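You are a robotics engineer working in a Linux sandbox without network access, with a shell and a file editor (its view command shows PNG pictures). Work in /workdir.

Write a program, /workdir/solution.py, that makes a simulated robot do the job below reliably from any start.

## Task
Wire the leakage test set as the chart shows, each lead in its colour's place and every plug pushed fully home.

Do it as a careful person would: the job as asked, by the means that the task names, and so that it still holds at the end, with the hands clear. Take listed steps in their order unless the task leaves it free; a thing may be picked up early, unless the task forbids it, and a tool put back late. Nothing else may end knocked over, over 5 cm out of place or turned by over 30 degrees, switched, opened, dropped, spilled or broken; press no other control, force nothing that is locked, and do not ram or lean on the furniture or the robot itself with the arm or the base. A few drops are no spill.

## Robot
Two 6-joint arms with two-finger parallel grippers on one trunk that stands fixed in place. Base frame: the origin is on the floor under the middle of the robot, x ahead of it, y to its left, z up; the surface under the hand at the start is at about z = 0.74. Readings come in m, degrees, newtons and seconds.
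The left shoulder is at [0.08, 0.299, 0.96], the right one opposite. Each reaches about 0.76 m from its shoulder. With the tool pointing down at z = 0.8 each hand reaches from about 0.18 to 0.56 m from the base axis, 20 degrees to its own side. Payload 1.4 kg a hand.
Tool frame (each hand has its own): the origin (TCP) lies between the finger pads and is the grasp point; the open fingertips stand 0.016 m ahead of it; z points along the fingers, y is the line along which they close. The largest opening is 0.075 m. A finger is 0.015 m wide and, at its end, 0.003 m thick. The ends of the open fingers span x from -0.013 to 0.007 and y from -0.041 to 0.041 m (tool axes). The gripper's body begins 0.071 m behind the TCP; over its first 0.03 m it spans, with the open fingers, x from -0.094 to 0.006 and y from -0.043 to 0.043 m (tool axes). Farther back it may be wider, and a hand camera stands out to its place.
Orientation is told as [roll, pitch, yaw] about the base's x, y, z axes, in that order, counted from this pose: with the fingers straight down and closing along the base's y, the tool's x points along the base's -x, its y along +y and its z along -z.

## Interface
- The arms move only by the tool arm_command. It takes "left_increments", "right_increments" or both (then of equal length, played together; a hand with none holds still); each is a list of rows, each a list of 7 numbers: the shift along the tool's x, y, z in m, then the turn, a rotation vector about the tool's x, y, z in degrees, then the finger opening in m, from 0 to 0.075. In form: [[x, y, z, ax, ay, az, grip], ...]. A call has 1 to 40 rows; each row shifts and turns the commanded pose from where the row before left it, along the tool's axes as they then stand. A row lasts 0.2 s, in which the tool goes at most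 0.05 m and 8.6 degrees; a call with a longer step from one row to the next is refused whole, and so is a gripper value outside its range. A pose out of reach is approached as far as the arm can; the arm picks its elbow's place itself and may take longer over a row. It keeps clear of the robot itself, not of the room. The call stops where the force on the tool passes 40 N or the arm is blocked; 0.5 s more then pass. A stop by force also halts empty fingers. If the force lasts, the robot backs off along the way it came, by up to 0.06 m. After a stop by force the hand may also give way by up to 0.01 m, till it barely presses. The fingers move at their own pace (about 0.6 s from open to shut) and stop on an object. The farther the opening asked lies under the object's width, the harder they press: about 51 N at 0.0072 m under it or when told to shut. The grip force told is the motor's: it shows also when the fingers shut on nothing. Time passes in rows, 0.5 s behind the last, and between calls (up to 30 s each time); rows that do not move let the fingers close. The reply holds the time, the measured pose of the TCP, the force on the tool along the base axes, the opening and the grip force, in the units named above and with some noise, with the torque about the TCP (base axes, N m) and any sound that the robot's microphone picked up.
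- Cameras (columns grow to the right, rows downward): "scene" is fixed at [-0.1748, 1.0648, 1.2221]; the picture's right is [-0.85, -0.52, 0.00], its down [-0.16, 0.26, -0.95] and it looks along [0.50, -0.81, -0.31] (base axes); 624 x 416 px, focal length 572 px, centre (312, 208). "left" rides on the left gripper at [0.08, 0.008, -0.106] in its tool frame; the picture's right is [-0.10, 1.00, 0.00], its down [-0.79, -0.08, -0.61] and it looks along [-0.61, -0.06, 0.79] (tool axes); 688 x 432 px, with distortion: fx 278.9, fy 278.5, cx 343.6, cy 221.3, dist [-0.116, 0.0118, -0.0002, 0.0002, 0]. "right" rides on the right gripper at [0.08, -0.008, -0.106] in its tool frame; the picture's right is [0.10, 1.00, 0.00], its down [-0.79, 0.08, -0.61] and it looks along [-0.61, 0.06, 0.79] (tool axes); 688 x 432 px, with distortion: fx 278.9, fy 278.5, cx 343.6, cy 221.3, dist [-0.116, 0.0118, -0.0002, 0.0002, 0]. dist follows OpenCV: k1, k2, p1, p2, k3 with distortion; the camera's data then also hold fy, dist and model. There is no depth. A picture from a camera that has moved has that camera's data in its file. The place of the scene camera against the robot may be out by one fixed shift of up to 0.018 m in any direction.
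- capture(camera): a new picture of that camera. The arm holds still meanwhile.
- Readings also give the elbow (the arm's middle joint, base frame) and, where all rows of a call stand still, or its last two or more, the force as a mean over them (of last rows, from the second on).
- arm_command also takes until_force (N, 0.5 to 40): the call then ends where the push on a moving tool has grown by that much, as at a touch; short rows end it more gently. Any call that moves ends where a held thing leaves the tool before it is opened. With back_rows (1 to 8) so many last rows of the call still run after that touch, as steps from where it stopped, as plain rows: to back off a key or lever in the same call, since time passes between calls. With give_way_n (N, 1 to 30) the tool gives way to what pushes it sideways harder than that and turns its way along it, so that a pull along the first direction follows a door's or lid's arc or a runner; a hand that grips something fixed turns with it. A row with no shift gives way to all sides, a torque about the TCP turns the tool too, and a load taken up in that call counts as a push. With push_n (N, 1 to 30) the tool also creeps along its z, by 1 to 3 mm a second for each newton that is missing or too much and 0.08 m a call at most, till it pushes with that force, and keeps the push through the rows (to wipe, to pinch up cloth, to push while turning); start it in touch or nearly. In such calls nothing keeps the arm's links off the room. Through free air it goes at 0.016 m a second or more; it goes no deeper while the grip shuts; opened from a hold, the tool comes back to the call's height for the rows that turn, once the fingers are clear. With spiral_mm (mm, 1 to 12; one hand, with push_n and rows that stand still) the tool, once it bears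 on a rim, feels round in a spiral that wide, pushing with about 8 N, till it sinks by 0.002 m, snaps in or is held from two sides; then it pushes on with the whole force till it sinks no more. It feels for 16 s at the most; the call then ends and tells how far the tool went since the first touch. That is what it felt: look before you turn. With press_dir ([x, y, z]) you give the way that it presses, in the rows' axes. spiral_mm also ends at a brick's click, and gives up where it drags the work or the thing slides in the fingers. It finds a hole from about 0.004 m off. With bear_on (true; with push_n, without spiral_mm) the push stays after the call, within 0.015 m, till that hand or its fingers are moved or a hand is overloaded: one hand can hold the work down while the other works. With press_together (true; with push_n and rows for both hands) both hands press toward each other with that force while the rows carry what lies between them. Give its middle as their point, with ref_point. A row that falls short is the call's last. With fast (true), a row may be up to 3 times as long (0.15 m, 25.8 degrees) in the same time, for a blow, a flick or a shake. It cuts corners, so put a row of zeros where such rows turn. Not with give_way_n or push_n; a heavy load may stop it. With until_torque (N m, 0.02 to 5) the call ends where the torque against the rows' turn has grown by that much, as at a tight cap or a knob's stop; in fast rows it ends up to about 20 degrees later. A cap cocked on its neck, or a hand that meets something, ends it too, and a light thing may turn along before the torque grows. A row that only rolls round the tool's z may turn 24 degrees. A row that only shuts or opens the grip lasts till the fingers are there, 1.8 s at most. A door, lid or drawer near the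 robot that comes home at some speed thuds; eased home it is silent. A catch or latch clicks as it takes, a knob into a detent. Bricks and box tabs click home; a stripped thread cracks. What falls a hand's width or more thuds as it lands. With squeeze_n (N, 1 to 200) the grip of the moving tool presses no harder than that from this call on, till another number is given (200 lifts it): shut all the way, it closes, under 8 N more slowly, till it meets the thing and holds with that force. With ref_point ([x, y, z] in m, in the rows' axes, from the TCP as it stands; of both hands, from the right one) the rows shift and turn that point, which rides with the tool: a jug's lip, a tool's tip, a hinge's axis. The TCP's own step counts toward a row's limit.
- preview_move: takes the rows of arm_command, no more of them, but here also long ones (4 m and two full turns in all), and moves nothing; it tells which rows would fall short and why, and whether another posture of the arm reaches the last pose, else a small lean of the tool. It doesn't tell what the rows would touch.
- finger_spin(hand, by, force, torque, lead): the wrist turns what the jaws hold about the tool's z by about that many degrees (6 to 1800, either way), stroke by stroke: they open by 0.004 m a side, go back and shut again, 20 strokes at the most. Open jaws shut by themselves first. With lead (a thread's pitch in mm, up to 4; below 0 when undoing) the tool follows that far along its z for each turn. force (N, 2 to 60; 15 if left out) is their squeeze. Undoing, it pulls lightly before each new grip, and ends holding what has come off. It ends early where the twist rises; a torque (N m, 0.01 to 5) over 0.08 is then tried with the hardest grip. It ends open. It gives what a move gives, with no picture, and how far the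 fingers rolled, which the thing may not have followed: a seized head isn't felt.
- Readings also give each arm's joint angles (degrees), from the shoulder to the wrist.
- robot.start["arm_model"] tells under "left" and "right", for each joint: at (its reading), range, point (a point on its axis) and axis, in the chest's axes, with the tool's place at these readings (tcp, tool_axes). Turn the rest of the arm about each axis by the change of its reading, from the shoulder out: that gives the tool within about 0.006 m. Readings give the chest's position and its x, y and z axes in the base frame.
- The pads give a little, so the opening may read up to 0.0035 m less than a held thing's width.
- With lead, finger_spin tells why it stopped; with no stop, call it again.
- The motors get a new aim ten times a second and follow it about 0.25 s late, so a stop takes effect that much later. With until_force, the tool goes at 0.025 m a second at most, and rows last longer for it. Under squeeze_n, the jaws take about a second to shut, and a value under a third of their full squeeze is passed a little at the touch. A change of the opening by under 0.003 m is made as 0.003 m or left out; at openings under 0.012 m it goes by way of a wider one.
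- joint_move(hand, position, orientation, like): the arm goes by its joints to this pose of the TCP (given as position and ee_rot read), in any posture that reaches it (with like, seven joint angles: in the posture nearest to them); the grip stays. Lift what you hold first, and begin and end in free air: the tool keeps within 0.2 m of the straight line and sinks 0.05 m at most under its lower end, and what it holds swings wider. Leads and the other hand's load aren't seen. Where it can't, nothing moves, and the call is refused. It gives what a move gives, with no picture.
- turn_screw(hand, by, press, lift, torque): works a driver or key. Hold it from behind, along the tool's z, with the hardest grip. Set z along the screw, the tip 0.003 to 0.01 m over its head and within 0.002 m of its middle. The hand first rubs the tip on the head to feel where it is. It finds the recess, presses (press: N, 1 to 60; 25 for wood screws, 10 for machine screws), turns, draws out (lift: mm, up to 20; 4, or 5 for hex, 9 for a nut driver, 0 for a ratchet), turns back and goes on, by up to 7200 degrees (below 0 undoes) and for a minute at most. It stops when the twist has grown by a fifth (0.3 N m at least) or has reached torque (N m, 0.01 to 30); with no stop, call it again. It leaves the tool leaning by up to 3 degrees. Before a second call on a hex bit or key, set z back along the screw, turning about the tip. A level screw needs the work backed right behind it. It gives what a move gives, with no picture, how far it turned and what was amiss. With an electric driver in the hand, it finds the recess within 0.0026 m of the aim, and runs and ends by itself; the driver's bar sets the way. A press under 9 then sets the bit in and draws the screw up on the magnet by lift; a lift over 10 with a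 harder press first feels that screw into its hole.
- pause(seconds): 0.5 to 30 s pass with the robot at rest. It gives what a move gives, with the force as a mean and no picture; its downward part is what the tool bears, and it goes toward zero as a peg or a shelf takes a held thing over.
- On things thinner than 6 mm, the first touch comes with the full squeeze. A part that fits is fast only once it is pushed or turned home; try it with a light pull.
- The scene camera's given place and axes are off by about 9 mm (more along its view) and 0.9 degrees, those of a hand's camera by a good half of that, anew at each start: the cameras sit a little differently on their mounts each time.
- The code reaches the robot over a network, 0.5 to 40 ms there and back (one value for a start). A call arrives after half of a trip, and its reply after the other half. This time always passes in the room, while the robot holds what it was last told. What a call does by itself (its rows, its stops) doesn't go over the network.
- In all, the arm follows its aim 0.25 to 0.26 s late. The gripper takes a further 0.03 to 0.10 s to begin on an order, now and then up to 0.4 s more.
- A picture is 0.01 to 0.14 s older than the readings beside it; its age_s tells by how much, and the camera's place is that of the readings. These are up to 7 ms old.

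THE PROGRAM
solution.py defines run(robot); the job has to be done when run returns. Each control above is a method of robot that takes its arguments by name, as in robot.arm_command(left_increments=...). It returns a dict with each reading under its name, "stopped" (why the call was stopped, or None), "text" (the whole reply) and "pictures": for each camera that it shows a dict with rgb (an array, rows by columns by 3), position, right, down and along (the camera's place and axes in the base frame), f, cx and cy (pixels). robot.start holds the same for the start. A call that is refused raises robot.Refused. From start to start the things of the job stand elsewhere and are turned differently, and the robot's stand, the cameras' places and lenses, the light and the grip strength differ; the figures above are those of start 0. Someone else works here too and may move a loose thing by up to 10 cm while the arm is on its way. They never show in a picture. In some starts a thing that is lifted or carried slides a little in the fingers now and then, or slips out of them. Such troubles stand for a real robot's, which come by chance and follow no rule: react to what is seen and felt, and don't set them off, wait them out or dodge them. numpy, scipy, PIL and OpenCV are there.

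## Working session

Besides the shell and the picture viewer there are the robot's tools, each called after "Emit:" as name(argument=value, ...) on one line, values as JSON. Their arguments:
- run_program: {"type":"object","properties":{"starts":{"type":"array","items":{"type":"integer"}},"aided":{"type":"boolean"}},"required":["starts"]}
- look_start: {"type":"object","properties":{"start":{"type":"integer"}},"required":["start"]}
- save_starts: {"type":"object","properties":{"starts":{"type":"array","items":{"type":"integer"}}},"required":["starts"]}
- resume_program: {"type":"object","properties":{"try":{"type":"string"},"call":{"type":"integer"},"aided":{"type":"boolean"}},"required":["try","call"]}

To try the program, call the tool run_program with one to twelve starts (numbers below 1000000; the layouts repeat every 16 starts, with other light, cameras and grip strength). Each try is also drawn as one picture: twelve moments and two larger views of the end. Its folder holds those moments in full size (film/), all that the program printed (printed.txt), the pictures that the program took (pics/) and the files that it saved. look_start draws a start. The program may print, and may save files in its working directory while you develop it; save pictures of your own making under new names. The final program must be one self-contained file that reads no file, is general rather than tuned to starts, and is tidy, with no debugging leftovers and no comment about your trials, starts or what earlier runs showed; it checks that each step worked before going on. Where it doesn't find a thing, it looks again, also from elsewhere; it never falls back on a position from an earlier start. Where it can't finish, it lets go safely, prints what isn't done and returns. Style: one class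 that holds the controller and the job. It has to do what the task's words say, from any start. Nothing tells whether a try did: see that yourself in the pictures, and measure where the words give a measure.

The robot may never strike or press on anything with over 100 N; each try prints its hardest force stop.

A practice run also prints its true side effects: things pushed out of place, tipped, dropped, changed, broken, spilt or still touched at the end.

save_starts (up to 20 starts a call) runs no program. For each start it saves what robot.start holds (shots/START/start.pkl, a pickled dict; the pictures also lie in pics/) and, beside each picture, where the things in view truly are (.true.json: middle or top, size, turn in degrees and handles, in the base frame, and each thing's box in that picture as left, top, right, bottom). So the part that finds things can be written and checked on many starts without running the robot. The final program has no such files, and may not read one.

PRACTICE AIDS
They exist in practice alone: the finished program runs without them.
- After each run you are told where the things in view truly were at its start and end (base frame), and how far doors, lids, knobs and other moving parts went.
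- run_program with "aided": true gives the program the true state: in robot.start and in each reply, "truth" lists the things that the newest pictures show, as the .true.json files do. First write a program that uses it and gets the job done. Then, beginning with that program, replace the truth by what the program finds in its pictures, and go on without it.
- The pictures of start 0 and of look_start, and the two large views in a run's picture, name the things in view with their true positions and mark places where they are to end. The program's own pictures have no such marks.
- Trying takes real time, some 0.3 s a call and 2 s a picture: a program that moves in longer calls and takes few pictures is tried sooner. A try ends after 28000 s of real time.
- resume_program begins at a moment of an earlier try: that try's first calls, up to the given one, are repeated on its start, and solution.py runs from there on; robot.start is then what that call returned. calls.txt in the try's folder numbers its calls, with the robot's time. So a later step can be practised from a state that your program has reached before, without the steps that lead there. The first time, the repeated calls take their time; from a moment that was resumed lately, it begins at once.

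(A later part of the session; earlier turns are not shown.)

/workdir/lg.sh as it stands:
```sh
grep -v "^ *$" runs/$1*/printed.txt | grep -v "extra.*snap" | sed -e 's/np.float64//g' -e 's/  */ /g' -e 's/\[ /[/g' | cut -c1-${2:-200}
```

```bash
cd /workdir; cat src/3_plug.py src/4_move.py
```

```text
    # ---------------------------------------------------------------- the plugs

    def note_bench_colour(self, views):
        grid = np.array(list(itertools.product(np.arange(-0.2, -0.02, 0.01), np.arange(-0.2, 0.2, 0.01), [0])))
        colours = []
        for view in views:
            pixels = self.pixels(view, grid)
            colours.append(sample(view.rgb, pixels)[sample(self.clear_mask(view), pixels) > 0.99])
        self.bench_colour[views[0].hand] = np.median(np.vstack(colours), 0)

    def likeness(self, view, colour):
        """How much each pixel looks like the lead of this colour (0 to 1)."""
        if colour not in view.maps:
            bench = self.bench_colour[view.hand]
            logs = np.log((view.rgb + 5 * bench / bench.mean()) / bench)
            hue = np.stack([logs[..., 0] - logs[..., 1], logs[..., 2] - logs[..., 1]], -1)
            own = np.array(HUES[colour])
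            share = hue @ own / (own @ own)
            if colour == "black":
                size = int(0.04 * view.lens["f"] / (view.pose[2, 3] + 0.05))
                lit = cv2.blur(cv2.morphologyEx(logs.min(2), cv2.MORPH_CLOSE, np.ones((size, size))), (size // 2,) * 2)
                grey = np.clip(cv2.GaussianBlur(share, (0, 0), 1), -0.3, 1)
                result = ramp(np.minimum(lit - logs.max(2), 0.5) + 0.35 * grey, 0.3, 0.55) * self.open_to(view, colour)
            else:
                aside = np.abs(hue @ [own[1], -own[0]]) / np.linalg.norm(own)
                result = ramp(share, 0.25, 0.55) * ramp(aside - 0.4 * share * np.linalg.norm(own), 0.15, 0.0)
            view.maps[colour] = result.astype(np.float32)
        return view.maps[colour]

    def open_to(self, view, colour):
        """1 where no other brightly coloured lead may hide this one."""
        if (colour, "open") not in view.maps:
            others = np.max([self.likeness(view, other) for other in HUES if other not in (colour, "black")], 0)
            view.maps[colour, "open"] = 1 - cv2.dilate(cv2.GaussianBlur(others, (0, 0), 0.6), np.ones((3, 3)))
        return view.maps[colour, "open"]

    def contrast(self, view, colour):
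        """A picture that is bright on this colour's plugs and, but for black, blind to shadows."""
        bench = unit(self.bench_colour[view.hand])
        if colour == "black":
            return -view.rgb.mean(2)
        own = bench * np.exp([HUES[colour][0], 0, HUES[colour][1]])
        return (view.rgb @ unit(own - bench * (own @ bench))).astype(np.float32)

    @staticmethod
    def plug_outline(eye):
        """Points and normals of a plug's outline seen from eye, and their part: 0 body, 1 relief, 2 pin."""
        core, parts = BODY - ROUNDING - RIM, []
        for axis, first, second in itertools.product(range(3), (-1, 1), (-1, 1)):
            i, j = (axis + 1) % 3, (axis + 2) % 3
            if (first * eye[i] > core[i]) != (second * eye[j] > core[j]):
                edge = np.zeros((12 if axis == 0 else 7, 3))
                edge[:, i], edge[:, j] = first * core[i], second * core[j]
                edge[:, axis] = np.linspace(-0.9, 0.9, len(edge)) * core[axis]
                normal = unit(np.cross(np.eye(3)[axis], eye - edge[0]))
                normal *= np.sign(normal[i] * first + normal[j] * second)
                parts.append((edge + ROUNDING * normal, normal, 0))
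        side = unit(np.cross([1, 0, 0], eye))
        for angle in np.radians(np.arange(15, 360, 15)):
            normal = np.cos(angle) * side + np.sin(angle) * unit(np.cross(eye, side))
            if abs(np.sin(2 * angle)) > 0.1:
                parts.append(([core * np.sign(normal) + ROUNDING * normal], normal, 0))
        share = np.linspace(0.15, 0.85, 6)[:, None]
        for normal in (side, -side):
            radii = RELIEF_RADII[0] + share * (RELIEF_RADII[1] - RELIEF_RADII[0])
            parts.append(((-BODY[0] + share * (RELIEF_END + BODY[0])) * [1, 0, 0] + radii * normal, normal, 1))
            parts.append(((BODY[0] + share * (PIN_TIP - BODY[0])) * [1, 0, 0] + PIN_RADIUS * normal, normal, 2))
        points = np.vstack([part[0] for part in parts])
        normals = np.vstack([np.tile(part[1], (len(part[0]), 1)) for part in parts])
        kinds = np.concatenate([np.full(len(part[0]), part[2]) for part in parts])
        sight = eye - points + 1e-9
        ends = np.sort([(sign * (BODY + 0.0005) - points) / sight for sign in (-1, 1)], 0)
        behind_body = (kinds > 0) & (ends[0].max(1) < ends[1].min(1)) & (ends[1].min(1) > 0)
        crossed = (kinds == 0) & (np.abs(points @ side) < RELIEF_RADII[0] + 0.0004) & (points[:, 0] < 1e-4 - core[0])
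        shown = ~behind_body & ~crossed
        return points[shown], normals[shown], kinds[shown]

    def fit_plug(self, view, colour, guess, spread, reaches=(4, 3, 2, 2), in_hand=False):
        """True a plug's pose on its outline; returns it with the share of the outline that fits."""
        image, likeness = self.contrast(view, colour), self.likeness(view, colour)
        mask = self.open_to(view, colour) * (1 if in_hand else self.clear_mask(view))
        placed = prior = inverse(view.pose) @ guess
        for reach in reaches:
            points, normals, kinds = self.plug_outline(inverse(placed)[:3, 3])
            seen, outward = apply(placed, points), normals @ placed[:3, :3].T
            pixels, across = self.outline_in(view.lens, seen, outward, unit(np.cross(seen, outward)))
            offsets, falls = self.find_edges(image, pixels, across, reach)
            targets = pixels + offsets[:, None] * across
            shown = (sample(mask, pixels) > 0.7) & (kinds < 2)
            found = shown & (falls > 1.0) & (sample(likeness, targets - 2 * across) > 0.25)
            if found.sum() < 12:
                return guess, 0.0
            placed, miss, _ = self.align(view.lens, placed, points[found], targets[found], across[found],
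                                         prior, np.diag(np.asarray(spread) ** -2), reach / 4)
        return view.pose @ placed, (np.abs(miss) < 1).sum() / max(shown.sum(), 0.6 * len(points))

    def plug_match(self, view, colour, plug, shifts=np.zeros((1, 3))):
        """How well a plug's shape fits the colour at each shift of this pose, and how much of it shows."""
        points, normals, kinds = self.plug_outline(apply(inverse(plug), view.pose[:3, 3]))
        inside, outside = (points - 0.0022 * normals)[kinds == 0], (points + 0.0025 * normals)[kinds < 2]
        ends = np.outer([-0.020, -0.024, -0.028, -0.032, 0.037, 0.040, 0.043, 0.046], [1, 0, 0])
        pixels = self.pixels(view, apply(plug, np.vstack([inside, ends, outside])) + shifts[:, None])
        shown = sample(self.clear_mask(view), pixels) * sample(self.open_to(view, colour), pixels)
        values = shown * sample(self.likeness(view, colour), pixels)
        body, tail, ahead, rim = ((values[:, part].sum(1) + 0.5) / (shown[:, part].sum(1) + 1)
                                  for part in np.split(np.arange(shown.shape[1]), len(inside) + np.array([0, 4, 8])))
        return 0.75 * (body - rim) + 0.25 * (tail - ahead), shown.mean(1)

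    def cable_match(self, view, colour, plug):
        """How well a thin line of this colour runs on behind a plug, and how much of that way shows."""
        lengths = np.arange(1, 19) * 0.003
        bends = np.array(list(itertools.product(np.linspace(-0.4, 0.4, 9), np.linspace(-30, 30, 21))))
        angles = heading(plug) + bends[:, :1] + bends[:, 1:] * lengths
        along = np.stack([np.cos(angles), np.sin(angles), 0 * angles], -1)
        paths = apply(plug, [RELIEF_END, 0, 0]) - np.cumsum(0.003 * along, 1)
        paths[..., 2] = 0.003 + 0.004 * np.exp(-lengths / 0.02)
        pixels = self.pixels(view, paths + np.array([0, -0.007, 0.007])[:, None, None, None] * np.cross([0, 0, 1], along))
        shown = sample(self.clear_mask(view) * self.open_to(view, colour), pixels[0])
        middle, left, right = sample(self.likeness(view, colour), pixels)
        ridge = (shown * (middle - np.maximum(left, right))).sum(1) / np.maximum(shown.sum(1), 8)
        return ridge.max(), shown[ridge.argmax()].mean()

    def plug_guesses(self, view, colour):
        """Poses at which plugs of one colour may lie, from one picture."""
        grid = np.stack(np.meshgrid(np.arange(-0.42, -0.004, 0.0015), np.arange(-0.48, 0.48, 0.0015), [0.008]), -1)[:, :, 0]
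        top = sample(self.likeness(view, colour) * self.clear_mask(view), self.pixels(view, grid))
        thick = cv2.GaussianBlur(top, (0, 0), 3)
        peaks = (thick == cv2.dilate(thick, np.ones((11, 11)))) & (thick > 0.45) & (thick < 0.97)
        shifts = np.array(list(itertools.product(*[np.arange(-0.009, 0.0091, 0.003)] * 2, [0])))
        yaws, guesses = np.radians(np.arange(0, 360, 12)), []
        for x, y, _ in grid[peaks][np.argsort(-thick[peaks])][:14]:
            scores = np.array([self.plug_match(view, colour, lying(x, y, yaw), shifts)[0] for yaw in yaws])
            turn, shift = np.unravel_index(scores.argmax(), scores.shape)
            if scores.max() > 0.3:
                guess = pose(shifts[shift]) @ lying(x, y, yaws[turn])
                for start in (guess, guess @ pose((-0.004, 0, 0), (0, 0, np.pi))):
                    guesses.append(self.fit_plug(view, colour, start, LYING)[0])
        return guesses

    def plug_score(self, views, colour, plug):
        """How surely a plug of this colour lies at this pose with its cable behind it (0 to 1)."""
        parts = []
        for matcher in (self.plug_match, self.cable_match):
            values, shown = np.array([np.ravel(matcher(view, colour, plug)) for view in views]).T
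            parts.append(max(0, values @ shown ** 3 / max((shown ** 3).sum(), 0.7)))
        return parts[0] ** 0.6 * parts[1] ** 0.4

    def find_plugs(self, views, colour):
        """The plugs of one colour that lie on the bench, the surest first."""
        found = [SimpleNamespace(colour=colour, pose=guess, score=self.plug_score(views, colour, guess))
                 for view in views for guess in self.plug_guesses(view, colour)]
        return self.distinct(found)

    @staticmethod
    def distinct(found):
        """The likely ones of these finds, the surest first, each plug once."""
        found = sorted(found, key=lambda plug: -plug.score)
        return [plug for index, plug in enumerate(found) if plug.score > 0.3 and all(
            np.linalg.norm(plug.pose[:3, 3] - other.pose[:3, 3]) > 0.013 for other in found[:index])]

    # ---------------------------------------------------------------- the chart

    def chart_colours(self, view):
        """The colours of the chart's ten socket dots from left to right, or None."""
        wall = np.stack(np.meshgrid([0.25], np.arange(0.4, -0.3, -0.001), np.arange(0.4, 0.0, -0.001)), -1)[:, 0]
        picture = sample(view.rgb, self.pixels(view, wall.transpose(1, 0, 2))) + 5
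        shade = picture / cv2.GaussianBlur(cv2.morphologyEx(picture, cv2.MORPH_CLOSE, np.ones((21, 21))), (0, 0), 3)
        ink = cv2.morphologyEx(1 - shade.min(2), cv2.MORPH_OPEN, cv2.getStructuringElement(cv2.MORPH_ELLIPSE, (7, 7)))
        blobs = cv2.GaussianBlur(ink, (0, 0), 2) - cv2.GaussianBlur(ink, (0, 0), 6)
        rows, columns = np.nonzero((blobs == cv2.dilate(blobs, np.ones((11, 11)))) & (blobs > 0.08))
        dots = np.c_[columns, rows][np.argsort(-blobs[rows, columns])[:150]].astype(float)
        shares = ((SOCKET_Y[0] - SOCKET_Y) / (SOCKET_Y[0] - SOCKET_Y[-1]))[:, None]
        readings = []
        for first, last in itertools.permutations(dots, 2):
            span = last - first
            if not 120 < span[0] < 500 or abs(span[1]) > 0.15 * span[0]:
                continue
            misses = np.linalg.norm(((first + shares * span)[:, None] - dots) * [1, 3], axis=2) / span[0]
            if misses.min(1).max() < 0.035:
                tints = sample(cv2.GaussianBlur(shade, (0, 0), 1), dots[misses.argmin(1)])
                names = [min(INKS, key=lambda name: np.linalg.norm(np.log(tint / INKS[name]))) for tint in tints]
                if all(names.count(name) == 2 for name in INKS):
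                    readings.append((misses.min(1).sum(), names))
        return min(readings)[1] if readings else None
    # ---------------------------------------------------------------- moving

    def rows_between(self, hand, here, aim, step):
        """Rows that take the commanded pose straight from one tool pose to another."""
        change = twist(inverse(here) @ aim)
        count = int(max(1, np.ceil(np.linalg.norm(change[:3]) / step), np.ceil(np.linalg.norm(change[3:]) / 0.12)))
        shifts = [pose(turn=-change[3:] * index / count)[:3, :3] @ change[:3] / count for index in range(count)]
        return [np.r_[shift, np.degrees(change[3:] / count), self.grip[hand]].tolist() for shift in shifts]

    def rows_for(self, hand, aims, step):
        starts = [self.tool_reading(hand)] + aims
        return [row for here, aim in zip(starts, aims) for row in self.rows_between(hand, here, aim, step)]

    def play(self, hand, rows, **options):
        """Play rows on one hand; returns why the arm was stopped, or None."""
        for first in range(0, len(rows), 40):
            self.reading = self.robot.arm_command(**{hand + "_increments": rows[first:first + 40]}, **options)
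            if self.reading["stopped"]:
                return self.reading["stopped"]
        return None

    def still(self, hand, count=1):
        return [[0.0] * 6 + [self.grip[hand]]] * count

    def move(self, hand, *targets, step=0.03, **options):
        """Take the hand through these poses; returns why it was stopped, or None."""
        aims = [self.aim_for(hand, target)[0] for target in targets]
        return self.play(hand, self.rows_for(hand, aims, step) + self.still(hand), **options)

    def settle(self, hand, target, tolerance=0.0004):
        """Work off what the joints' friction leaves of the way to a pose."""
        for _ in range(8):
            miss = twist(inverse(self.where(hand)) @ target)
            if np.linalg.norm(miss[:3]) < tolerance and np.linalg.norm(miss[3:]) < 0.012:
                return True
            nearer = self.where(hand) @ pose(0.8 * miss[:3], 0.5 * miss[3:])
            if self.move(hand, nearer):
                return False
        return np.linalg.norm(self.where(hand)[:3, 3] - target[:3, 3]) < 3 * tolerance

    def set_grip(self, hand, opening, **options):
        self.grip[hand] = opening
        self.play(hand, self.still(hand, 2), **options)

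    def park(self, hand):
        here = self.tool_reading(hand)
        way = [pose((0, 0, max(0, 0.9 - here[2, 3]))) @ here, hand_pose((0.28, 0.42 * SIDE[hand], 0.99), 0, 0)]
        self.play(hand, self.rows_for(hand, way, 0.04))

    def on_bench(self, target):
        """A pose in the base frame as a pose on the bench."""
        return inverse(pose(self.errors[:3], (0, 0, self.errors[3]))) @ target

    def survey(self, hand):
        """Look at the instruments from all over the working space and calibrate this hand."""
        side, views = SIDE[hand], []
        self.set_grip(hand, OPEN)
        for x, y, z, yaw, tilt in ((0.30, 0.05, 0.98, 0, 32), (0.28, 0.15, 1.0, 0, 30), (0.28, -0.05, 1.0, 0, 30),
                                   (0.34, 0.1, 0.94, 0, 38), (0.26, 0.0, 0.92, 0, 30)):
            self.play(hand, self.rows_for(hand, [hand_pose((x, side * y, z), yaw, tilt)], 0.04) + self.still(hand))
            views.append(self.snap(hand))
            sighting = self.find_sockets(views[-1])
            if sighting:
                break
        else:
            raise self.Stuck("the %s hand's camera does not find the sockets" % hand)
        self.sightings.append(sighting)
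        self.calibrate()
        for x, y, z, yaw, tilt in ((-0.12, 0.00, 0.17, 0, 30), (-0.10, -0.08, 0.10, 15, 30), (-0.17, -0.03, 0.13, 0, 0),
                                   (-0.17, 0.08, 0.09, 30, 12), (-0.09, 0.16, 0.10, -20, 30), (-0.19, 0.12, 0.08, -35, 10),
                                   (-0.08, 0.06, 0.08, 0, 25), (-0.20, 0.03, 0.10, 0, 30)):
            target = hand_pose((x, side * y, z), side * yaw, tilt)
            if self.aim_for(hand, target)[1] > 3:
                self.move(hand, target, step=0.04)
                views.append(self.snap(hand))
                sighting = self.find_sockets(views[-1])
                if sighting:
                    self.sightings.append(sighting)
                    self.calibrate()
        if not self.find_fingertips(views):
            raise self.Stuck("the %s hand's fingertips do not show" % hand)
        views = self.refit_views(views)
        if not views:
            raise self.Stuck("the %s hand's camera does not make out the panels" % hand)
        self.note_bench_colour(views)
        return views
```

```bash
cd /workdir; cat src/5_job.py
```

```text
    # ---------------------------------------------------------------- finding the way

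    def use(self, hand):
        """Make room for this hand."""
        if self.working != hand:
            self.park(self.working)
        self.working = hand

    def travel(self, hand, target, height=0.1, step=0.03, **options):
        """Go to a pose by way of a height at which the fingers pass over plugs and cables."""
        start = self.where(hand)
        way = [pose((0, 0, max(0, height - end[2, 3]))) @ end for end in (start, target)]
        if np.linalg.norm(twist(inverse(start) @ target)[3:]) > 2.2:
            way.insert(1, hand_pose((way[0][:3, 3] + way[1][:3, 3]) / 2, 0, TILT))
        return self.move(hand, *way, target, step=step, **options)

    def shift(self, hand, *steps, **options):
        """Move the hand by these steps along the bench's axes, each counted from where it is now."""
        return self.move(hand, *[pose(step) @ self.where(hand) for step in steps], step=0.012, **options)

    def as_seen(self, view, target):
        """The pose to ask for so that the hand truly gets to the target, going by its last picture."""
        return self.where(view.hand) @ inverse(self.hand_in(view)) @ target

    def spare(self, hand, target):
        """The degrees that the joints have to spare at a pose and a little beyond and above it."""
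        return min(self.aim_for(hand, pose(shift) @ target)[1] for shift in ((0.012, 0, 0), (0, 0, 0.06)))

    def clearance(self, target, gap):
        """How far a hand at this pose stays from the instruments and the plugs in them."""
        camera = lattice((0.05, 0.1), (-0.032, 0.032), (-0.15, -0.1))
        parts = [GRIPPER, camera] + [(FINGER + [0, gap / 2, 0]) * [1, side, 1] for side in (-1, 1)]
        points = apply(target, np.vstack([np.linspace(first, second, 12) for part in parts
                                          for first, second in itertools.combinations(part, 2)]))
        boxes = [((0, -0.236, -1), (0.2, 0.236, 0.075)), ((0.03, -0.236, -1), (0.2, -0.1, 0.11))]
        boxes += [((-0.038, SOCKET_Y[socket] - 0.007, -1), (0, SOCKET_Y[socket] + 0.007, 0.047)) for socket in self.plugged]
        return min(np.maximum(low - points, points - high).max(1).min() for low, high in boxes)

    def middle(self):
        """The y on the bench that lies straight ahead of the robot."""
        return self.on_bench(pose((0.4, 0, 0)))[1, 3]

    def overview(self, y, stations=((-0.19, -0.035), (-0.12, 0.035))):
        """Pictures from above of the bench around this y."""
        hand = self.working
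        if SIDE[hand] * (y - self.middle()) < -0.06:
            hand = HANDS[1 - HANDS.index(hand)]
        self.use(hand)
        self.set_grip(hand, OPEN)
        views = []
        for x, aside in stations:
            self.travel(hand, hand_pose((x, y + aside, 0.15), 0, 3), step=0.04)
            views.append(self.look(hand))
        return views

    def clutter(self, views, points, but=None):
        """How much the leads, but for one, cover these places (0 to 1)."""
        total = weight = 0
        for view in views:
            pixels = self.pixels(view, points)
            shown = sample(self.clear_mask(view), pixels)
            leads = np.max([self.likeness(view, colour) for colour in HUES if colour != but], 0)
            total, weight = total + shown * sample(leads, pixels), weight + shown
        return (total + 0.01) / (weight + 0.1)

    # ---------------------------------------------------------------- taking a plug and putting it down

    @staticmethod
    def hold_on(plug, turn=0, tilt=TILT, height=0.0025):
        """The hand's pose on a lying plug, turned against it by some degrees, and the plug's pose in
        that hand once the fingers have squared it up."""
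        yaw = heading(plug) + np.radians(turn)
        pads = lying(*apply(plug, [-0.007, 0, 0])[:2], yaw)
        grasp = hand_pose(apply(pads, [-0.006, 0, height - BODY[2]]), np.degrees(yaw), tilt)
        return grasp, inverse(grasp) @ pads @ pose(turn=(0, 0, np.pi * (abs(turn) > 90))) @ pose((0.007, 0, 0))

    def holds_plug(self, hand):
        return abs(self.reading[hand + "_finger_gap"] - 2 * BODY[1] + 0.0008) < 0.002

    def see_held(self, view, colour, held):
        """The plug's pose in the hand: as it was, unless the picture shows that it has slid."""
        before = self.hand_in(view) @ held
        plug, share = self.fit_plug(view, colour, before, HELD, (8, 5, 3, 2), in_hand=True)
        slide = twist(inverse(before) @ plug)
        print("   slide", (slide[:3] * 1e3).round(1), np.degrees(slide[3:]).round(1), round(share, 2))
        if share < 0.5 or (abs(slide[2]) < 0.001 and abs(slide[4]) < 0.035):
            return held
        return held @ pose(slide[:3] * [0, 0, 1], slide[3:] * [0, 1, 0])

    def snagged(self, view, colour, held):
        """Whether another cable runs between the fingers, over the held plug."""
        top = lattice(np.linspace(-0.012, 0.012, 9), np.linspace(-0.005, 0.005, 11), [BODY[2]])
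        pixels = self.pixels(view, apply(self.hand_in(view) @ held, top))
        hidden = 1 - sample(self.open_to(view, colour), pixels)
        if colour != "black":
            hidden = np.maximum(hidden, 1 - sample(self.likeness(view, colour), pixels))
        print("   hidden", hidden.mean().round(2))
        return hidden.mean() > 0.15

    def way_in(self, views, colour, grasp, tried):
        """Where the shut fingers can come down beside or on a plug without landing on another cable,
        as a shift from the grasp in its own level axes."""
        level = lying(*grasp[:2, 3], heading(grasp @ pose(turn=(0, np.pi, 0))))
        column = lattice(np.linspace(-0.003, 0.013, 6), np.linspace(-0.007, 0.007, 8), (0.009, 0.018, 0.027))
        shifts = lattice((0, -0.016, 0.014), (0, -0.008, 0.008, -0.016, 0.016), [0])
        cost = self.clutter(views, apply(level, shifts[:, None] + column), colour).mean(1)
        cost += 2 * np.linalg.norm(shifts, axis=1) + [0.3 * tried.count(index) for index in range(len(shifts))]
        print("   way", cost.round(2))
        tried.append(cost.argmin())
        return level[:3, :3] @ shifts[cost.argmin()]

    def pick(self, hand, plug, turn, tilt):
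        """Take a plug off the bench; returns its pose in the hand, or None.  The fingers come down
        shut and open only just above the plug, so that they part any cables that hang over it."""
        self.use(hand)
        self.grip[hand] = opening = 0.024 + 0.0003 * min(abs(turn), 180 - abs(turn))
        self.travel(hand, pose((0, 0, 0.05)) @ self.hold_on(plug.pose, turn, tilt)[0])
        view = self.look(hand)
        seen, share = self.fit_plug(view, plug.colour, plug.pose, LYING, (8, 5, 3, 2))
        self.note("hover", plug.colour, seen, share)
        if share < 0.35:
            return None
        grasp, held = self.hold_on(seen, turn, tilt)
        aside = self.way_in([view], plug.colour, grasp, self.ways_tried)
        grasp = self.as_seen(view, grasp)
        self.set_grip(hand, 0.0)
        above = pose((0, 0, 0.014)) @ grasp
        self.move(hand, pose(aside + [0, 0, 0.03]) @ above, pose(aside + [0, 0, 0.003]) @ above, step=0.008)
        self.settle(hand, pose(aside) @ above, 0.001)
        if aside.any():
            self.move(hand, pose(-0.15 * aside) @ above, above, step=0.005)
            self.settle(hand, above, 0.001)
        self.set_grip(hand, opening)
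        self.move(hand, pose((0, 0, 0.001)) @ grasp, step=0.005)
        self.settle(hand, grasp, 0.0008)
        self.set_grip(hand, 0.0)
        view = self.look(hand)
        level = self.hand_in(view) @ held
        held = inverse(self.hand_in(view)) @ lying(*level[:2, 3], heading(level))
        held = held @ pose((np.clip((inverse(level) @ seen)[0, 3], -0.004, 0.004), 0, 0))
        self.note("shut", plug.colour, self.hand_in(view) @ held, self.hand_in(view)[2, 3])
        self.see_held(view, plug.colour, held)
        if self.holds_plug(hand):
            back = -0.015 * seen[:3, 0]
            stopped = self.shift(hand, back + [0, 0, 0.006], back + [0, 0, 0.04], until_force=SNAG)
            view = self.look(hand)
            self.note("lifted", plug.colour, self.hand_in(view) @ held, 0)
            if not stopped and self.holds_plug(hand) and not self.snagged(view, plug.colour, self.see_held(view, plug.colour, held)):
                return held
            self.move(hand, pose(back + [0, 0, 0.002]) @ grasp, step=0.01)
        self.let_go(hand)
        return None

    def let_go(self, hand):
        """Open the fingers a little and raise them."""
        self.set_grip(hand, 0.024)
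        self.shift(hand, (-0.002, 0, 0.015), (-0.008, 0, 0.06))

    def free_spot(self, views, hand, held, plug, socket):
        """A pose on the bench, clear of the leads, from which a plug gets nearer to going into its socket."""
        patch = lattice(np.arange(-0.036, 0.037, 0.003), np.arange(-0.021, 0.022, 0.003), [0.003])
        spots = lattice(np.arange(-0.19, -0.07, 0.01), self.middle() + np.arange(-0.13, 0.131, 0.01), [0])
        cost = self.clutter(views, spots[:, None] + patch).mean(1)
        cost += 0.2 * np.linalg.norm(spots[:, :2] - (-0.11, SOCKET_Y[socket]), axis=1)
        taker = max(HANDS, key=lambda other: self.spare(other, self.at_socket(socket)))
        for share in (0, 0.25, 0.5):
            for x, y, _ in spots[np.argsort(cost)[:60]]:
                spot = lying(x, y, share * heading(plug.pose))
                if self.spare(hand, spot @ inverse(held)) > 8 and (share or self.spare(taker, self.hold_on(spot)[0]) > 12):
                    return spot
        raise self.Stuck("there is no place to put the %s plug down" % plug.colour)

    def lay_down(self, hand, held, spot):
        """Put the held plug on the bench at this pose."""
        target = spot @ inverse(held)
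        self.travel(hand, pose((0, 0, 0.008)) @ target, 0.07, 0.015, until_force=SNAG)
        self.settle(hand, pose((0, 0, 0.001)) @ target, 0.001)
        self.let_go(hand)

    # ---------------------------------------------------------------- plugging in

    def at_socket(self, socket):
        return self.seat(socket) @ inverse(self.hold_on(lying(0, 0))[1])

    def line_up(self, hand, socket, held, view, offset):
        """Bring the pin's tip just before its socket; returns the gap that is left."""
        target = pose(offset - [PIN_LENGTH + 0.004, 0, 0]) @ self.seat(socket) @ inverse(held)
        for _ in range(5):
            aim = self.as_seen(view, target)
            self.move(hand, aim, step=0.008)
            self.settle(hand, aim, 0.0005)
            view = self.look(hand)
            miss = apply(self.hand_in(view) @ held, [PIN_TIP, 0, 0]) - [0, SOCKET_Y[socket], SOCKET_Z] - offset
            self.note("near", self.chart[socket], self.hand_in(view) @ held, 0)
            if np.linalg.norm(miss[1:]) < 0.0009:
                break
        return -miss[0]

    def press(self, hand, held, gap):
        """Push the held plug straight in, ever harder, and rock it where it sticks.  The soft joints are
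        wound up so that their force acts along the pin.  Returns how deep the pin went and whether it snapped."""
        start, origin = self.posture(hand, self.joint_reading(hand)), self.where(hand)
        bench = pose(turn=(0, 0, self.errors[3]))[:3, :3]
        tip = start.tool[:3, 3] + bench @ (apply(origin @ held, [PIN_TIP, 0, 0]) - apply(origin, -FINGERTIPS))
        jacobian = np.c_[np.cross(start.axes, tip - start.points), start.axes].T
        command, aside, depth, snapped = start.tool, np.array([0.0, 0.0, -1.5]), min(0.003, 0.006 - gap), False

        def lean(travel, force, pitch=0, yaw=0):
            nonlocal command
            joints = np.linalg.solve(jacobian, np.r_[bench[:, 0] * travel, bench @ np.radians([0, pitch, yaw])])
            joints += jacobian[:3].T @ bench @ (aside * min(1, force / 8) + [force, 0, 0]) / STIFFNESS
            aim = self.posture(hand, start.joints + np.degrees(joints)).tool
            stopped = self.play(hand, self.rows_between(hand, command, aim, 0.012) + self.still(hand, 3))
            command = self.posture(hand, self.joint_reading(hand)).tool if stopped else aim
            return stopped

        depth, log = max(0.002, -gap), []
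        for force, pitch, yaw in PUSHES:
            stopped = lean(gap + depth + FLEX * force, force, pitch, yaw)
            reached = self.where(hand)[0, 3] - origin[0, 3] - gap - FLEX * force
            log.append("%d/%d/%d:%.1f(%.0f,%.0f,%.0f)" % (force, pitch, yaw, reached * 1e3, *self.reading[hand + "_ft_force"]))
            if stopped:
                break
            depth = reached if force else depth
            if snapped or (force >= 12 and depth < 0.005):
                break
            snapped = "snap" in str(self.reading.get("heard"))
            if force >= 7:
                aside[1:] += 0.4 * (bench.T @ self.reading[hand + "_ft_force"])[1:]
        print("   press", *log, snapped)
        if depth > 0.007:
            lean(gap + depth, 1.5)
        else:
            lean(gap + depth - 0.002, 0)
        return depth, snapped

    def insert(self, hand, socket, held):
        """Take the held plug to its socket and push it in; returns the pose in the hand if it is still held."""
        colour, before = self.chart[socket], pose((-PIN_LENGTH - 0.018, 0, 0)) @ self.seat(socket)
        if self.travel(hand, before @ inverse(held), 0.07, 0.015, until_force=SNAG):
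            return held
        for dy, dz in ((0, 0), (0, 0), (0, 2), (0, -2), (2, 0), (-2, 0)):
            view = self.look(hand)
            if not self.holds_plug(hand):
                break
            held = self.see_held(view, colour, held)
            self.note("stand", colour, self.hand_in(view) @ held, 0)
            gap = self.line_up(hand, socket, held, view, np.array([0, dy, dz]) / 1000)
            depth, snapped = self.press(hand, held, gap)
            if depth > 0.007:
                self.plugged[socket] = colour
                self.let_go(hand)
                return None
            held = held @ pose((-np.clip(depth, -0.005, 0.005), 0, 0))
            self.move(hand, before @ inverse(held), step=0.008)
        return held

    def standing_out(self, views, socket):
        """How far the plug in this socket is from home, or None if the pictures show none there."""
        fits = []
        for view, start in itertools.product(views, (0, -0.004, -0.008)):
            guess = pose((start, 0, 0)) @ self.seat(socket)
            plug, share = self.fit_plug(view, self.chart[socket], guess, SEATED, (3, 2, 2), in_hand=True)
            fits.append((share, self.seat(socket)[0, 3] - plug[0, 3]))
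        print("   out", socket, np.round(fits, 4).tolist())
        share, out = max(fits)
        return out if share > 0.45 else None

    # ---------------------------------------------------------------- the job

    def read_chart(self):
        for hand in (self.working, *HANDS):
            self.use(hand)
            readings = []
            for x, y, z, tilt in ((-0.04, 0.03, 0.26, 58), (0.0, 0.08, 0.27, 56), (-0.1, 0.0, 0.26, 60), (-0.06, 0.12, 0.3, 55)):
                target = hand_pose((x, y, z), 0, tilt)
                if self.spare(hand, target) > 5:
                    self.travel(hand, target, step=0.04)
                    readings.append(self.chart_colours(self.snap(hand)))
                    if readings[-1] and readings.count(readings[-1]) == 2:
                        return readings[-1]
        raise self.Stuck("the chart cannot be read")

    def sockets_of(self, colour):
        return [socket for socket in range(10) if self.chart[socket] == colour]

    def open_sockets(self, colour):
        return [socket for socket in self.sockets_of(colour) if socket not in self.plugged]

    def locate(self, colour):
        """Find the loose plugs of a lead, first where they were last seen, then all along the bench."""
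        wanted, best = len(self.open_sockets(colour)), []
        last = [np.mean([plug.pose[1, 3] for plug in self.loose[colour]])] if self.loose[colour] else []
        for y in last + [SOCKET_Y[self.sockets_of(colour)].mean(), 0.17, 0.0, -0.17]:
            views = self.overview(y)
            plugs = self.find_plugs(views, colour)
            for plug in plugs[:4]:
                self.note("found", colour, plug.pose, plug.score)
            best = max(best, plugs[:wanted], key=lambda found: sum(plug.score for plug in found))
            if best and best[0].score > 0.62:
                break
        if not best:
            raise self.Stuck("no loose %s plug is to be seen" % colour)
        self.loose[colour] = [plug for plug in best if plug.score > 0.7 * best[0].score]
        return self.loose[colour]

    def pair_up(self, plugs, sockets):
        """Which plug goes into which socket next: so that the lead is neither crossed nor dragged
        and does not come to hang over its other plug."""
        plugs = sorted(plugs, key=lambda plug: -plug.pose[1, 3])
        costs = {}
        for taken, socket in itertools.product(range(len(plugs)), sockets):
            cost = abs(plugs[taken].pose[1, 3] - SOCKET_Y[socket]) * 0.01
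            if len(plugs) == 2:
                apart = abs(plugs[1 - taken].pose[1, 3] - SOCKET_Y[socket])
                cost += (taken != sockets.index(socket)) + 30 * max(0, apart - 0.27) + 2 * (apart < 0.03)
                cost += 0.5 * ((SOCKET_Y[socket] > plugs[1 - taken].pose[1, 3]) != (taken == 0))
            costs[taken, socket] = cost
        taken, socket = min(costs, key=costs.get)
        return plugs[taken], socket

    def choose_grasp(self, plug, socket):
        """The hand, turn and tilt with which to take a plug, and whether it can go straight to its socket."""
        options = []
        for hand, turn, tilt in itertools.product(HANDS, (0, 15, -15, 30, -30, 180), (TILT, 14, 0)):
            grasp = self.hold_on(plug.pose, turn, tilt)[0]
            spare = self.spare(hand, grasp)
            if spare > 4 and self.clearance(grasp, 0.026) > 0.001:
                spare_there = self.spare(hand, self.at_socket(socket))
                direct = turn != 180 and tilt == TILT and spare_there > 8
                worth = 100 * direct - min(abs(turn), 40) + 0.2 * tilt + 0.5 * min(spare, spare_there if direct else 30, 30)
                options.append((worth + 3 * (hand == self.working), hand, turn, tilt, direct))
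        if not options:
            raise self.Stuck("a %s plug lies out of reach" % plug.colour)
        return max(options)[1:]

    def advance(self, colour):
        """Plug in one more plug of this lead, or bring it nearer to that."""
        plug, socket = self.pair_up(self.locate(colour), self.open_sockets(colour))
        hand, turn, tilt, direct = self.choose_grasp(plug, socket)
        print(colour, socket, hand, turn, tilt, direct)
        if not direct:
            self.use(hand)
            spot = self.free_spot(self.overview(self.middle()), hand, self.hold_on(plug.pose, turn, tilt)[1], plug, socket)
        held = self.pick(hand, plug, turn, tilt)
        if held is None:
            return
        self.ways_tried = []
        if direct:
            held = self.insert(hand, socket, held)
            if held is None:
                self.loose[colour] = [other for other in self.loose[colour] if other is not plug]
                self.standing_out([self.look(hand)], socket)
                self.note("in", colour, self.seat(socket), 0)
                return
            spot = plug.pose
        self.lay_down(hand, held, spot)
        plug.pose = spot

    def prepare(self):
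        self.ways_tried = []
        for hand in ("right", "left"):
            self.use(hand)
            self.survey(hand)
        self.chart = self.read_chart()
        found = {colour: [] for colour in HUES}
        for y in (0.13, -0.13):
            views = self.overview(y)
            for colour in HUES:
                found[colour] += self.find_plugs(views, colour)
        for colour in HUES:
            self.loose[colour] = self.distinct(found[colour])[:2]
            for plug in self.distinct(found[colour])[:3]:
                self.note("first", colour, plug.pose, plug.score)
```

```bash
cd /workdir; ./lg.sh 012 190 | wc -l; ./lg.sh 012 190 | head -130
```

```text
391
 first blue n48 p20 [-88. 184.9 7. ] h-12 p0.1 q0.954 gap75.0 err [0.3 0.2 0. ] 0 tilt 90
 first blue n48 p20 [-78.9 230.3 7. ] h-11 p0.1 q0.929 gap75.0 err [0.4 0.6 0. ] 1 tilt 90
 first blue n48 p20 [-202.7 260.2 7. ] h178 p-0.1 q0.515 gap75.0 err [-140.2 32.4 -0. ] -170 tilt 90
 first green n48 p20 [-57.6 21.6 6.9] h4 p-0.8 q0.958 gap75.0 err [-0.1 0.2 -0.2] -0 tilt 90
 first green n48 p20 [-54.6 -23.4 6.9] h4 p-0.4 q0.893 gap75.0 err [-0.1 1.2 -0.1] 0 tilt 90
 first red n48 p20 [-149.6 -65. 6.9] h24 p0.5 q0.959 gap75.0 err [0.2 0.4 0. ] -0 tilt 89
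 first red n48 p20 [-131.5 -108.6 6.9] h17 p-0.1 q0.927 gap75.0 err [0.6 -0.1 -0.2] -1 tilt 90
 first red n48 p20 [-209.9 -155.1 7. ] h26 p-0.0 q0.521 gap75.0 err [-78.3 -45.3 -0. ] 8 tilt 90
 first yellow n48 p20 [-102.1 -165.1 6.9] h-31 p-0.3 q0.959 gap75.0 err [1.2 0.5 -0.1] 1 tilt 90
 first yellow n48 p20 [-126.2 -204.8 6.9] h-31 p-0.4 q0.952 gap75.0 err [1.1 -0.2 -0.1] -0 tilt 90
 first yellow n48 p20 [-185. -179.3 7. ] h-38 p-0.1 q0.318 gap75.0 err [-58.3 24.5 0. ] -7 tilt 90
 first black n48 p20 [-81.5 121. 7. ] h8 p-0.3 q0.816 gap75.0 err [0.9 1.3 -0. ] 0 tilt 90
 first black n48 p20 [-75.1 76. 7. ] h8 p-0.4 q0.806 gap75.0 err [0.3 1.1 -0. ] -0 tilt 90
 first black n48 p20 [-121.6 -414.1 7. ] h-1 p0.5 q0.414 gap75.0 err [-46.1 -490.3 0.1] -9 tilt 90
['black', 'red', 'red', 'yellow', 'black', 'blue', 'green', 'green', 'yellow', 'blue'] 48
 found red n53 p22 [-149.6 -65.6 7. ] h23 p-0.0 q0.962 gap75.0 err [0.2 -0.3 -0. ] -1 tilt 89
 found red n53 p22 [-131.5 -108. 6.9] h18 p-0.2 q0.956 gap75.0 err [0.6 0.6 -0.1] -0 tilt 90
red 1 left 0 28 True
 hover red n55 p23 [-148.8 -64.8 7.2] h24 p0.6 q0.974 gap23.7 err [1. 0.7 0.3] 0 tilt 89
 way [0.01 0.03 0.13 0.04 0.37 0.05 0.05 0.19 0.05 0.4 0.04 0.04 0.07 0.05 0.27]
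 [stop] 64 stopped in row 2 (left hand): the force on the tool passed its limit at 45 N (the readings are from after the stop); the commanded pose is now the measured one
 shut red n66 p24 [-148.9 -65.2 7. ] h23 p0.0 q0.018 gap0.0 err [-1.1 -0.9 -0. ] 1 tilt 90
 slide [-0. 0.5 1.9] [0.7 1.3 -0.4] 0.79
 found red n73 p26 [-147.1 -64.2 6.9] h22 p0.0 q0.961 gap75.0 err [0.8 -0.1 -0. ] -0 tilt 89
 found red n73 p26 [-131.3 -108.1 6.9] h18 p-0.2 q0.952 gap75.0 err [0.8 0.5 -0.1] -0 tilt 90
red 1 left 0 28 True
 hover red n75 p27 [-146.2 -63.5 7.1] h22 p0.5 q0.974 gap24.0 err [1.7 0.7 0.2] -0 tilt 89
 way [0.31 0.03 0.12 0.04 0.37 0.05 0.05 0.18 0.05 0.42 0.04 0.04 0.06 0.05 0.26]
 [stop] 100 stopped in row 1 (left hand): the force on the tool passed its limit at 40 N (the readings are from after the stop); the commanded pose is now the measured one
 shut red n101 p28 [-149.6 -54.5 7. ] h21 p-0.0 q0.006 gap22.5 err [4.3 0.6 0. ] -2 tilt 89
 slide [-0.1 0.4 -0.6] [0.3 -1.1 1.9] 0.71
 found red n108 p30 [-131.2 -108.2 6.9] h18 p-0.3 q0.956 gap74.7 err [0.9 0.3 -0.1] -1 tilt 90
 found red n108 p30 [-153.3 -54.9 7. ] h23 p-0.1 q0.954 gap74.7 err [0.5 0.5 -0. ] 0 tilt 89
red 1 left 0 28 True
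 hover red n110 p31 [-152.4 -54.1 7.3] h24 p0.8 q0.948 gap23.4 err [1.4 1.3 0.4] 1 tilt 89
 way [0.31 0.33 0.28 0.04 0.3 0.05 0.05 0.32 0.05 0.36 0.04 0.04 0.24 0.05 0.25]
 [stop] 128 stopped in row 2 (left hand): the force on the tool passed its limit at 45 N (the readings are from after the stop); the commanded pose is now the measured one
 shut red n130 p32 [-151.4 -54.2 7. ] h23 p0.0 q0.018 gap0.0 err [4.4 1.2 -0. ] 0 tilt 90
 slide [-0.1 0.6 -1.3] [0.7 -3.1 0.5] 0.6
 found red n137 p34 [-154.5 -54.3 7. ] h23 p-0.1 q0.960 gap74.7 err [1.3 1. -0.1] 0 tilt 89
 found red n137 p34 [-131.2 -108.3 6.9] h18 p-0.3 q0.952 gap74.7 err [0.9 0.4 -0.1] -1 tilt 90
red 1 left 0 28 True
 hover red n139 p35 [-154.4 -54.5 7.4] h23 p1.1 q0.961 gap24.6 err [1.5 0.8 0.5] 0 tilt 89
 way [0.31 0.33 0.25 0.04 0.27 0.05 0.05 0.29 0.05 0.31 0.34 0.04 0.24 0.05 0.25]
 shut red n158 p36 [-156.9 -48.6 7. ] h24 p0.0 q0.004 gap0.0 err [0.8 -9.2 -0. ] 4 tilt 90
 slide [0. -0. -0.] [0. 0. -0.] 0.0
 found red n165 p38 [-131. -108.4 6.9] h18 p-0.3 q0.956 gap74.7 err [1.1 0.1 -0.1] -1 tilt 90
 found red n165 p38 [-173.8 -17.8 7.1] h26 p-0.2 q0.913 gap74.7 err [-0.2 0.9 0.1] 1 tilt 90
red 1 left 0 28 True
 hover red n167 p39 [-173. -17.7 7.5] h26 p1.1 q0.958 gap23.7 err [0.7 1. 0.6] 1 tilt 90
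 way [0.35 0.33 0.22 0.34 0.19 0.05 0.05 0.28 0.05 0.31 0.47 0.07 0.21 0.05 0.16]
 shut red n191 p40 [-173.8 -16. 7. ] h25 p-0.0 q0.003 gap12.9 err [-8.1 -0.3 -7. ] 2 tilt 96
 slide [0.2 -0.3 7.8] [-0.7 2.3 -2.3] 0.62
 lifted red n193 p41 [-192. -9.9 35.8] h26 p-0.2 q0.000 gap12.9 err [-8.4 -2.1 -3.2] 2 tilt 95
 slide [0.1 -0.5 4.2] [-0.4 -6. -1.7] 0.4
 hidden 0.0
 slide [0. -0.8 3.5] [-0.3 -4.3 -1.1] 0.38
 stand red n195 p42 [-52.5 163.1 40.9] h-0 p-0.4 q0.000 gap12.9 err [-8. 1.1 -5.2] 2 tilt 95
 near red n205 p43 [-40.8 165.7 38.7] h-0 p-0.9 q0.000 gap12.9 err [-8.3 1.7 -5.5] 1 tilt 95
 near red n215 p44 [-36. 166.8 37.4] h0 p-1.1 q0.000 gap12.9 err [-3.5 2.8 -6.7] 1 tilt 94
 near red n225 p45 [-40.5 165.8 42.1] h-0 p0.2 q0.000 gap12.9 err [-8. 0.8 -4.9] 1 tilt 96
 near red n235 p46 [-40.6 165.5 38.5] h0 p-1.1 q0.000 gap12.9 err [-8.1 1.5 -5.6] 1 tilt 95
 near red n245 p47 [-38.7 164.4 38.2] h-0 p-1.1 q0.000 gap12.9 err [-6.2 0.4 -6. ] 1 tilt 94
 [stop] 247 stopped in row 5 (left hand): the arm was blocked; the commanded pose is now the measured one
 press 0/0/0:-5.5(-22,1,2) 4/0/0:-18.3(-1,0,-1) False
 slide [0. -0.9 4.7] [-0.4 -1.2 -0.3] 0.48
 stand red n250 p48 [-42.3 164.5 39.3] h0 p2.2 q0.000 gap12.9 err [-9.8 1.5 -5.3] 1 tilt 98
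 near red n260 p49 [-42.6 164.6 38.3] h-0 p-1.6 q0.000 gap12.9 err [-10.1 1.6 -5. ] 1 tilt 95
 near red n270 p50 [-37. 166.3 36.5] h-0 p-1.3 q0.000 gap12.9 err [-4.5 2.2 -6.7] 1 tilt 96
 near red n280 p51 [-35.6 166.7 44.2] h0 p0.4 q0.000 gap12.9 err [-3.1 2.7 -2.7] 0 tilt 97
 near red n290 p52 [-40.5 163.5 37.2] h-0 p-0.1 q0.000 gap12.9 err [-8. 0.5 -5.8] -0 tilt 97
 near red n300 p53 [-35.7 166.5 41.6] h0 p-0.5 q0.000 gap12.9 err [-3.2 2.5 -2.4] 0 tilt 96
 [stop] 302 stopped in row 4 (left hand): the arm was blocked; the commanded pose is now the measured one
 press 0/0/0:-2.6(-23,-0,1) 4/0/0:-20.1(-0,-0,-1) False
 slide [0. -0.8 4.6] [-0.4 -4.3 -0.4] 0.36
 stand red n305 p54 [-44.1 164.5 39. ] h0 p1.6 q0.000 gap12.9 err [-11.6 0.5 -6.7] 0 tilt 99
 near red n315 p55 [-39.4 167.1 37.3] h0 p-1.8 q0.000 gap12.9 err [-6.9 2.1 -7. ] 0 tilt 96
 near red n325 p56 [-39.4 166.9 41.5] h0 p-0.9 q0.000 gap12.9 err [-6.9 1.9 -7.6] 0 tilt 97
 near red n335 p57 [-37.9 165.2 44.4] h-0 p-0.2 q0.000 gap12.9 err [-5.4 1.2 -2.6] -0 tilt 97
 near red n345 p58 [-37.7 166.8 42.5] h-0 p-0.1 q0.000 gap12.9 err [-5.2 2.8 -2.5] -0 tilt 98
 near red n355 p59 [-37.3 164.4 41.9] h0 p0.1 q0.000 gap12.9 err [-4.8 1.4 -2.1] 0 tilt 99
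 [stop] 356 stopped in row 4 (left hand): the arm was blocked; the commanded pose is now the measured one
 press 0/0/0:-20.3(-2,0,-1) False
 slide [0. -0.7 4.5] [-0.5 -5.3 -0.8] 0.33
 stand red n359 p60 [-45.8 163.5 38.4] h-0 p1.5 q0.000 gap12.9 err [-13.3 0.5 -7.4] -0 tilt 101
 near red n369 p61 [-39.8 166.3 33.5] h-0 p-2.2 q0.000 gap12.9 err [-7.3 3.3 -7.8] 1 tilt 100
 near red n379 p62 [-39.3 167.1 41.7] h-0 p-0.4 q0.000 gap12.9 err [-6.8 3.1 -4.4] -0 tilt 101
 near red n389 p63 [-38.1 166.9 36. ] h0 p-0.1 q0.000 gap12.9 err [-6.6 2.9 -6. ] 0 tilt 106
 near red n399 p64 [-37.5 164.8 38.3] h0 p-0.3 q0.000 gap12.9 err [-6. 1.9 -5.7] 0 tilt 106
 [stop] 400 stopped in row 3 (left hand): the arm was blocked; the commanded pose is now the measured one
 press 0/0/0:-20.8(-1,-1,-0) False
 slide [-0. -1.1 -4.1] [0.2 2.1 -1. ] 0.26
 stand red n403 p65 [-46.3 163.7 37.6] h0 p1.3 q0.000 gap12.9 err [-14.8 0.7 -9.2] 0 tilt 108
 near red n413 p66 [-38.6 169. 37.7] h-0 p-2.5 q0.000 gap12.9 err [-6.1 4. -6.6] -0 tilt 104
 near red n423 p67 [-40.9 168.2 42.4] h0 p-0.4 q0.000 gap12.9 err [-9.4 2.3 -5.6] 0 tilt 106
 near red n433 p68 [-38.7 166.7 38.7] h0 p-0.9 q0.000 gap12.9 err [-7.2 1.7 -7.4] 0 tilt 110
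 [stop] 440 stopped in row 2 (left hand): the arm was blocked; the commanded pose is now the measured one
 near red n441 p69 [-50.3 167.8 32.6] h0 p-3.3 q0.000 gap12.9 err [-12.9 2.8 -12.9] 0 tilt 109
 near red n451 p70 [-40.9 166.4 38.6] h0 p-1.6 q0.000 gap12.9 err [-9.4 2.4 -12.6] 0 tilt 111
 press 0/0/0:-8.4(-13,-1,2) 4/0/0:-8.2(-14,-0,2) 7/0/0:-7.6(-13,-0,-2) 10/0/0:-7.6(-21,1,-2) 12/0/0:-7.3(-22,-1,-1) False
 slide [-0. -0.8 -2.7] [0.1 2.4 -0.8] 0.27
 stand red n459 p71 [-39. 165.8 41.9] h0 p2.9 q0.000 gap12.9 err [-8.5 0.9 -11.7] 0 tilt 115
 near red n469 p72 [-40.2 164.2 39. ] h0 p-1.0 q0.000 gap12.9 err [-8.7 1.2 -11.1] 0 tilt 111
 near red n479 p73 [-40.1 162.8 38.8] h0 p-1.1 q0.000 gap12.9 err [-8.6 0.8 -11.4] 0 tilt 112
 near red n489 p74 [-33.9 164.7 42.2] h-0 p-0.5 q0.000 gap12.9 err [-2.4 2.7 -7.9] -0 tilt 112
 near red n499 p75 [-38.8 162.3 39.4] h0 p0.6 q0.000 gap12.9 err [-8.3 1.3 -12.5] 0 tilt 115
 near red n509 p76 [-33.4 164.1 41.9] h-0 p0.3 q0.000 gap12.9 err [-2.9 3.1 -8. ] -0 tilt 116
 [stop] 513 stopped in row 5 (left hand): the arm was blocked; the commanded pose is now the measured one
 press 0/0/0:-0.4(-18,1,-1) 4/0/0:-0.6(-21,-0,-1) 7/0/0:-0.3(-16,0,-1) 10/0/0:-14.8(-1,-0,-1) False
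 found red n531 p78 [-128.6 -92.9 6.9] h-59 p-0.5 q0.838 gap75.0 err [0.8 0.8 -0.1] 1 tilt 90
 found red n531 p78 [-148.8 -26.4 7. ] h2 p0.2 q0.468 gap75.0 err [0.7 0.8 0. ] 1 tilt 88
red 2 left 0 28 True
 hover red n533 p79 [-128.9 -94.2 7.2] h-60 p0.1 q0.987 gap24.3 err [0.4 -0.6 0.2] 0 tilt 90
 way [0.02 0.03 0.04 0.08 0.05 0.06 0.05 0.11 0.06 0.12 0.07 0.13 0.06 0.22 0.05]
 [stop] 553 stopped in row 1 (left hand): the force on the tool passed its limit at 40 N (the readings are from after the stop); the commanded pose is now the measured one
 shut red n554 p80 [-129. -94.3 7. ] h-60 p0.0 q0.003 gap12.9 err [-1.7 -1.7 -0. ] -1 tilt 90
 slide [0.1 -0.5 1.6] [-0.6 0.5 -0.6] 0.81
 lifted red n556 p81 [-136.5 -80.1 44.3] h-60 p-0.2 q0.000 gap12.9 err [0.7 0.6 0.3] 0 tilt 90
 slide [0.1 -0.6 2.4] [-0.9 0.6 -1.2] 0.8
 hidden 0.23
 found green n564 p83 [-84.9 -18.5 6.9] h-7 p-0.5 q0.959 gap74.7 err [0.5 0.4 -0.2] 1 tilt 90
 found green n564 p83 [-57.2 22.1 6.9] h-1 p-0.3 q0.956 gap74.7 err [0.3 0. -0.1] 0 tilt 90
 found green n564 p83 [-152.1 38.7 7. ] h-38 p0.0 q0.525 gap74.7 err [-68.4 53.4 0. ] -30 tilt 90
green 7 left 0 28 True
 hover green n566 p84 [-84.7 -19.1 6.9] h-8 p-0.1 q0.961 gap24.3 err [0.7 -0.4 -0.1] -0 tilt 90
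 way [0.31 0.03 0.05 0.04 0.06 0.04 0.04 0.13 0.05 0.14 0.04 0.04 0.04 0.05 0.05]
 shut green n584 p85 [-84.4 -17.5 7. ] h-8 p-0.0 q0.004 gap0.0 err [2. -24.8 0. ] -12 tilt 90
 slide [0. 0. 0.] [-0. -0. 0.] 0.0
 found green n591 p87 [-85.6 7.6 6.9] h3 p-0.3 q0.914 gap75.0 err [0.9 -1. -0.2] -1 tilt 90
 found green n591 p87 [-57.7 23.9 7. ] h-6 p-0.3 q0.913 gap75.0 err [0.8 0.1 -0.1] 0 tilt 90
```

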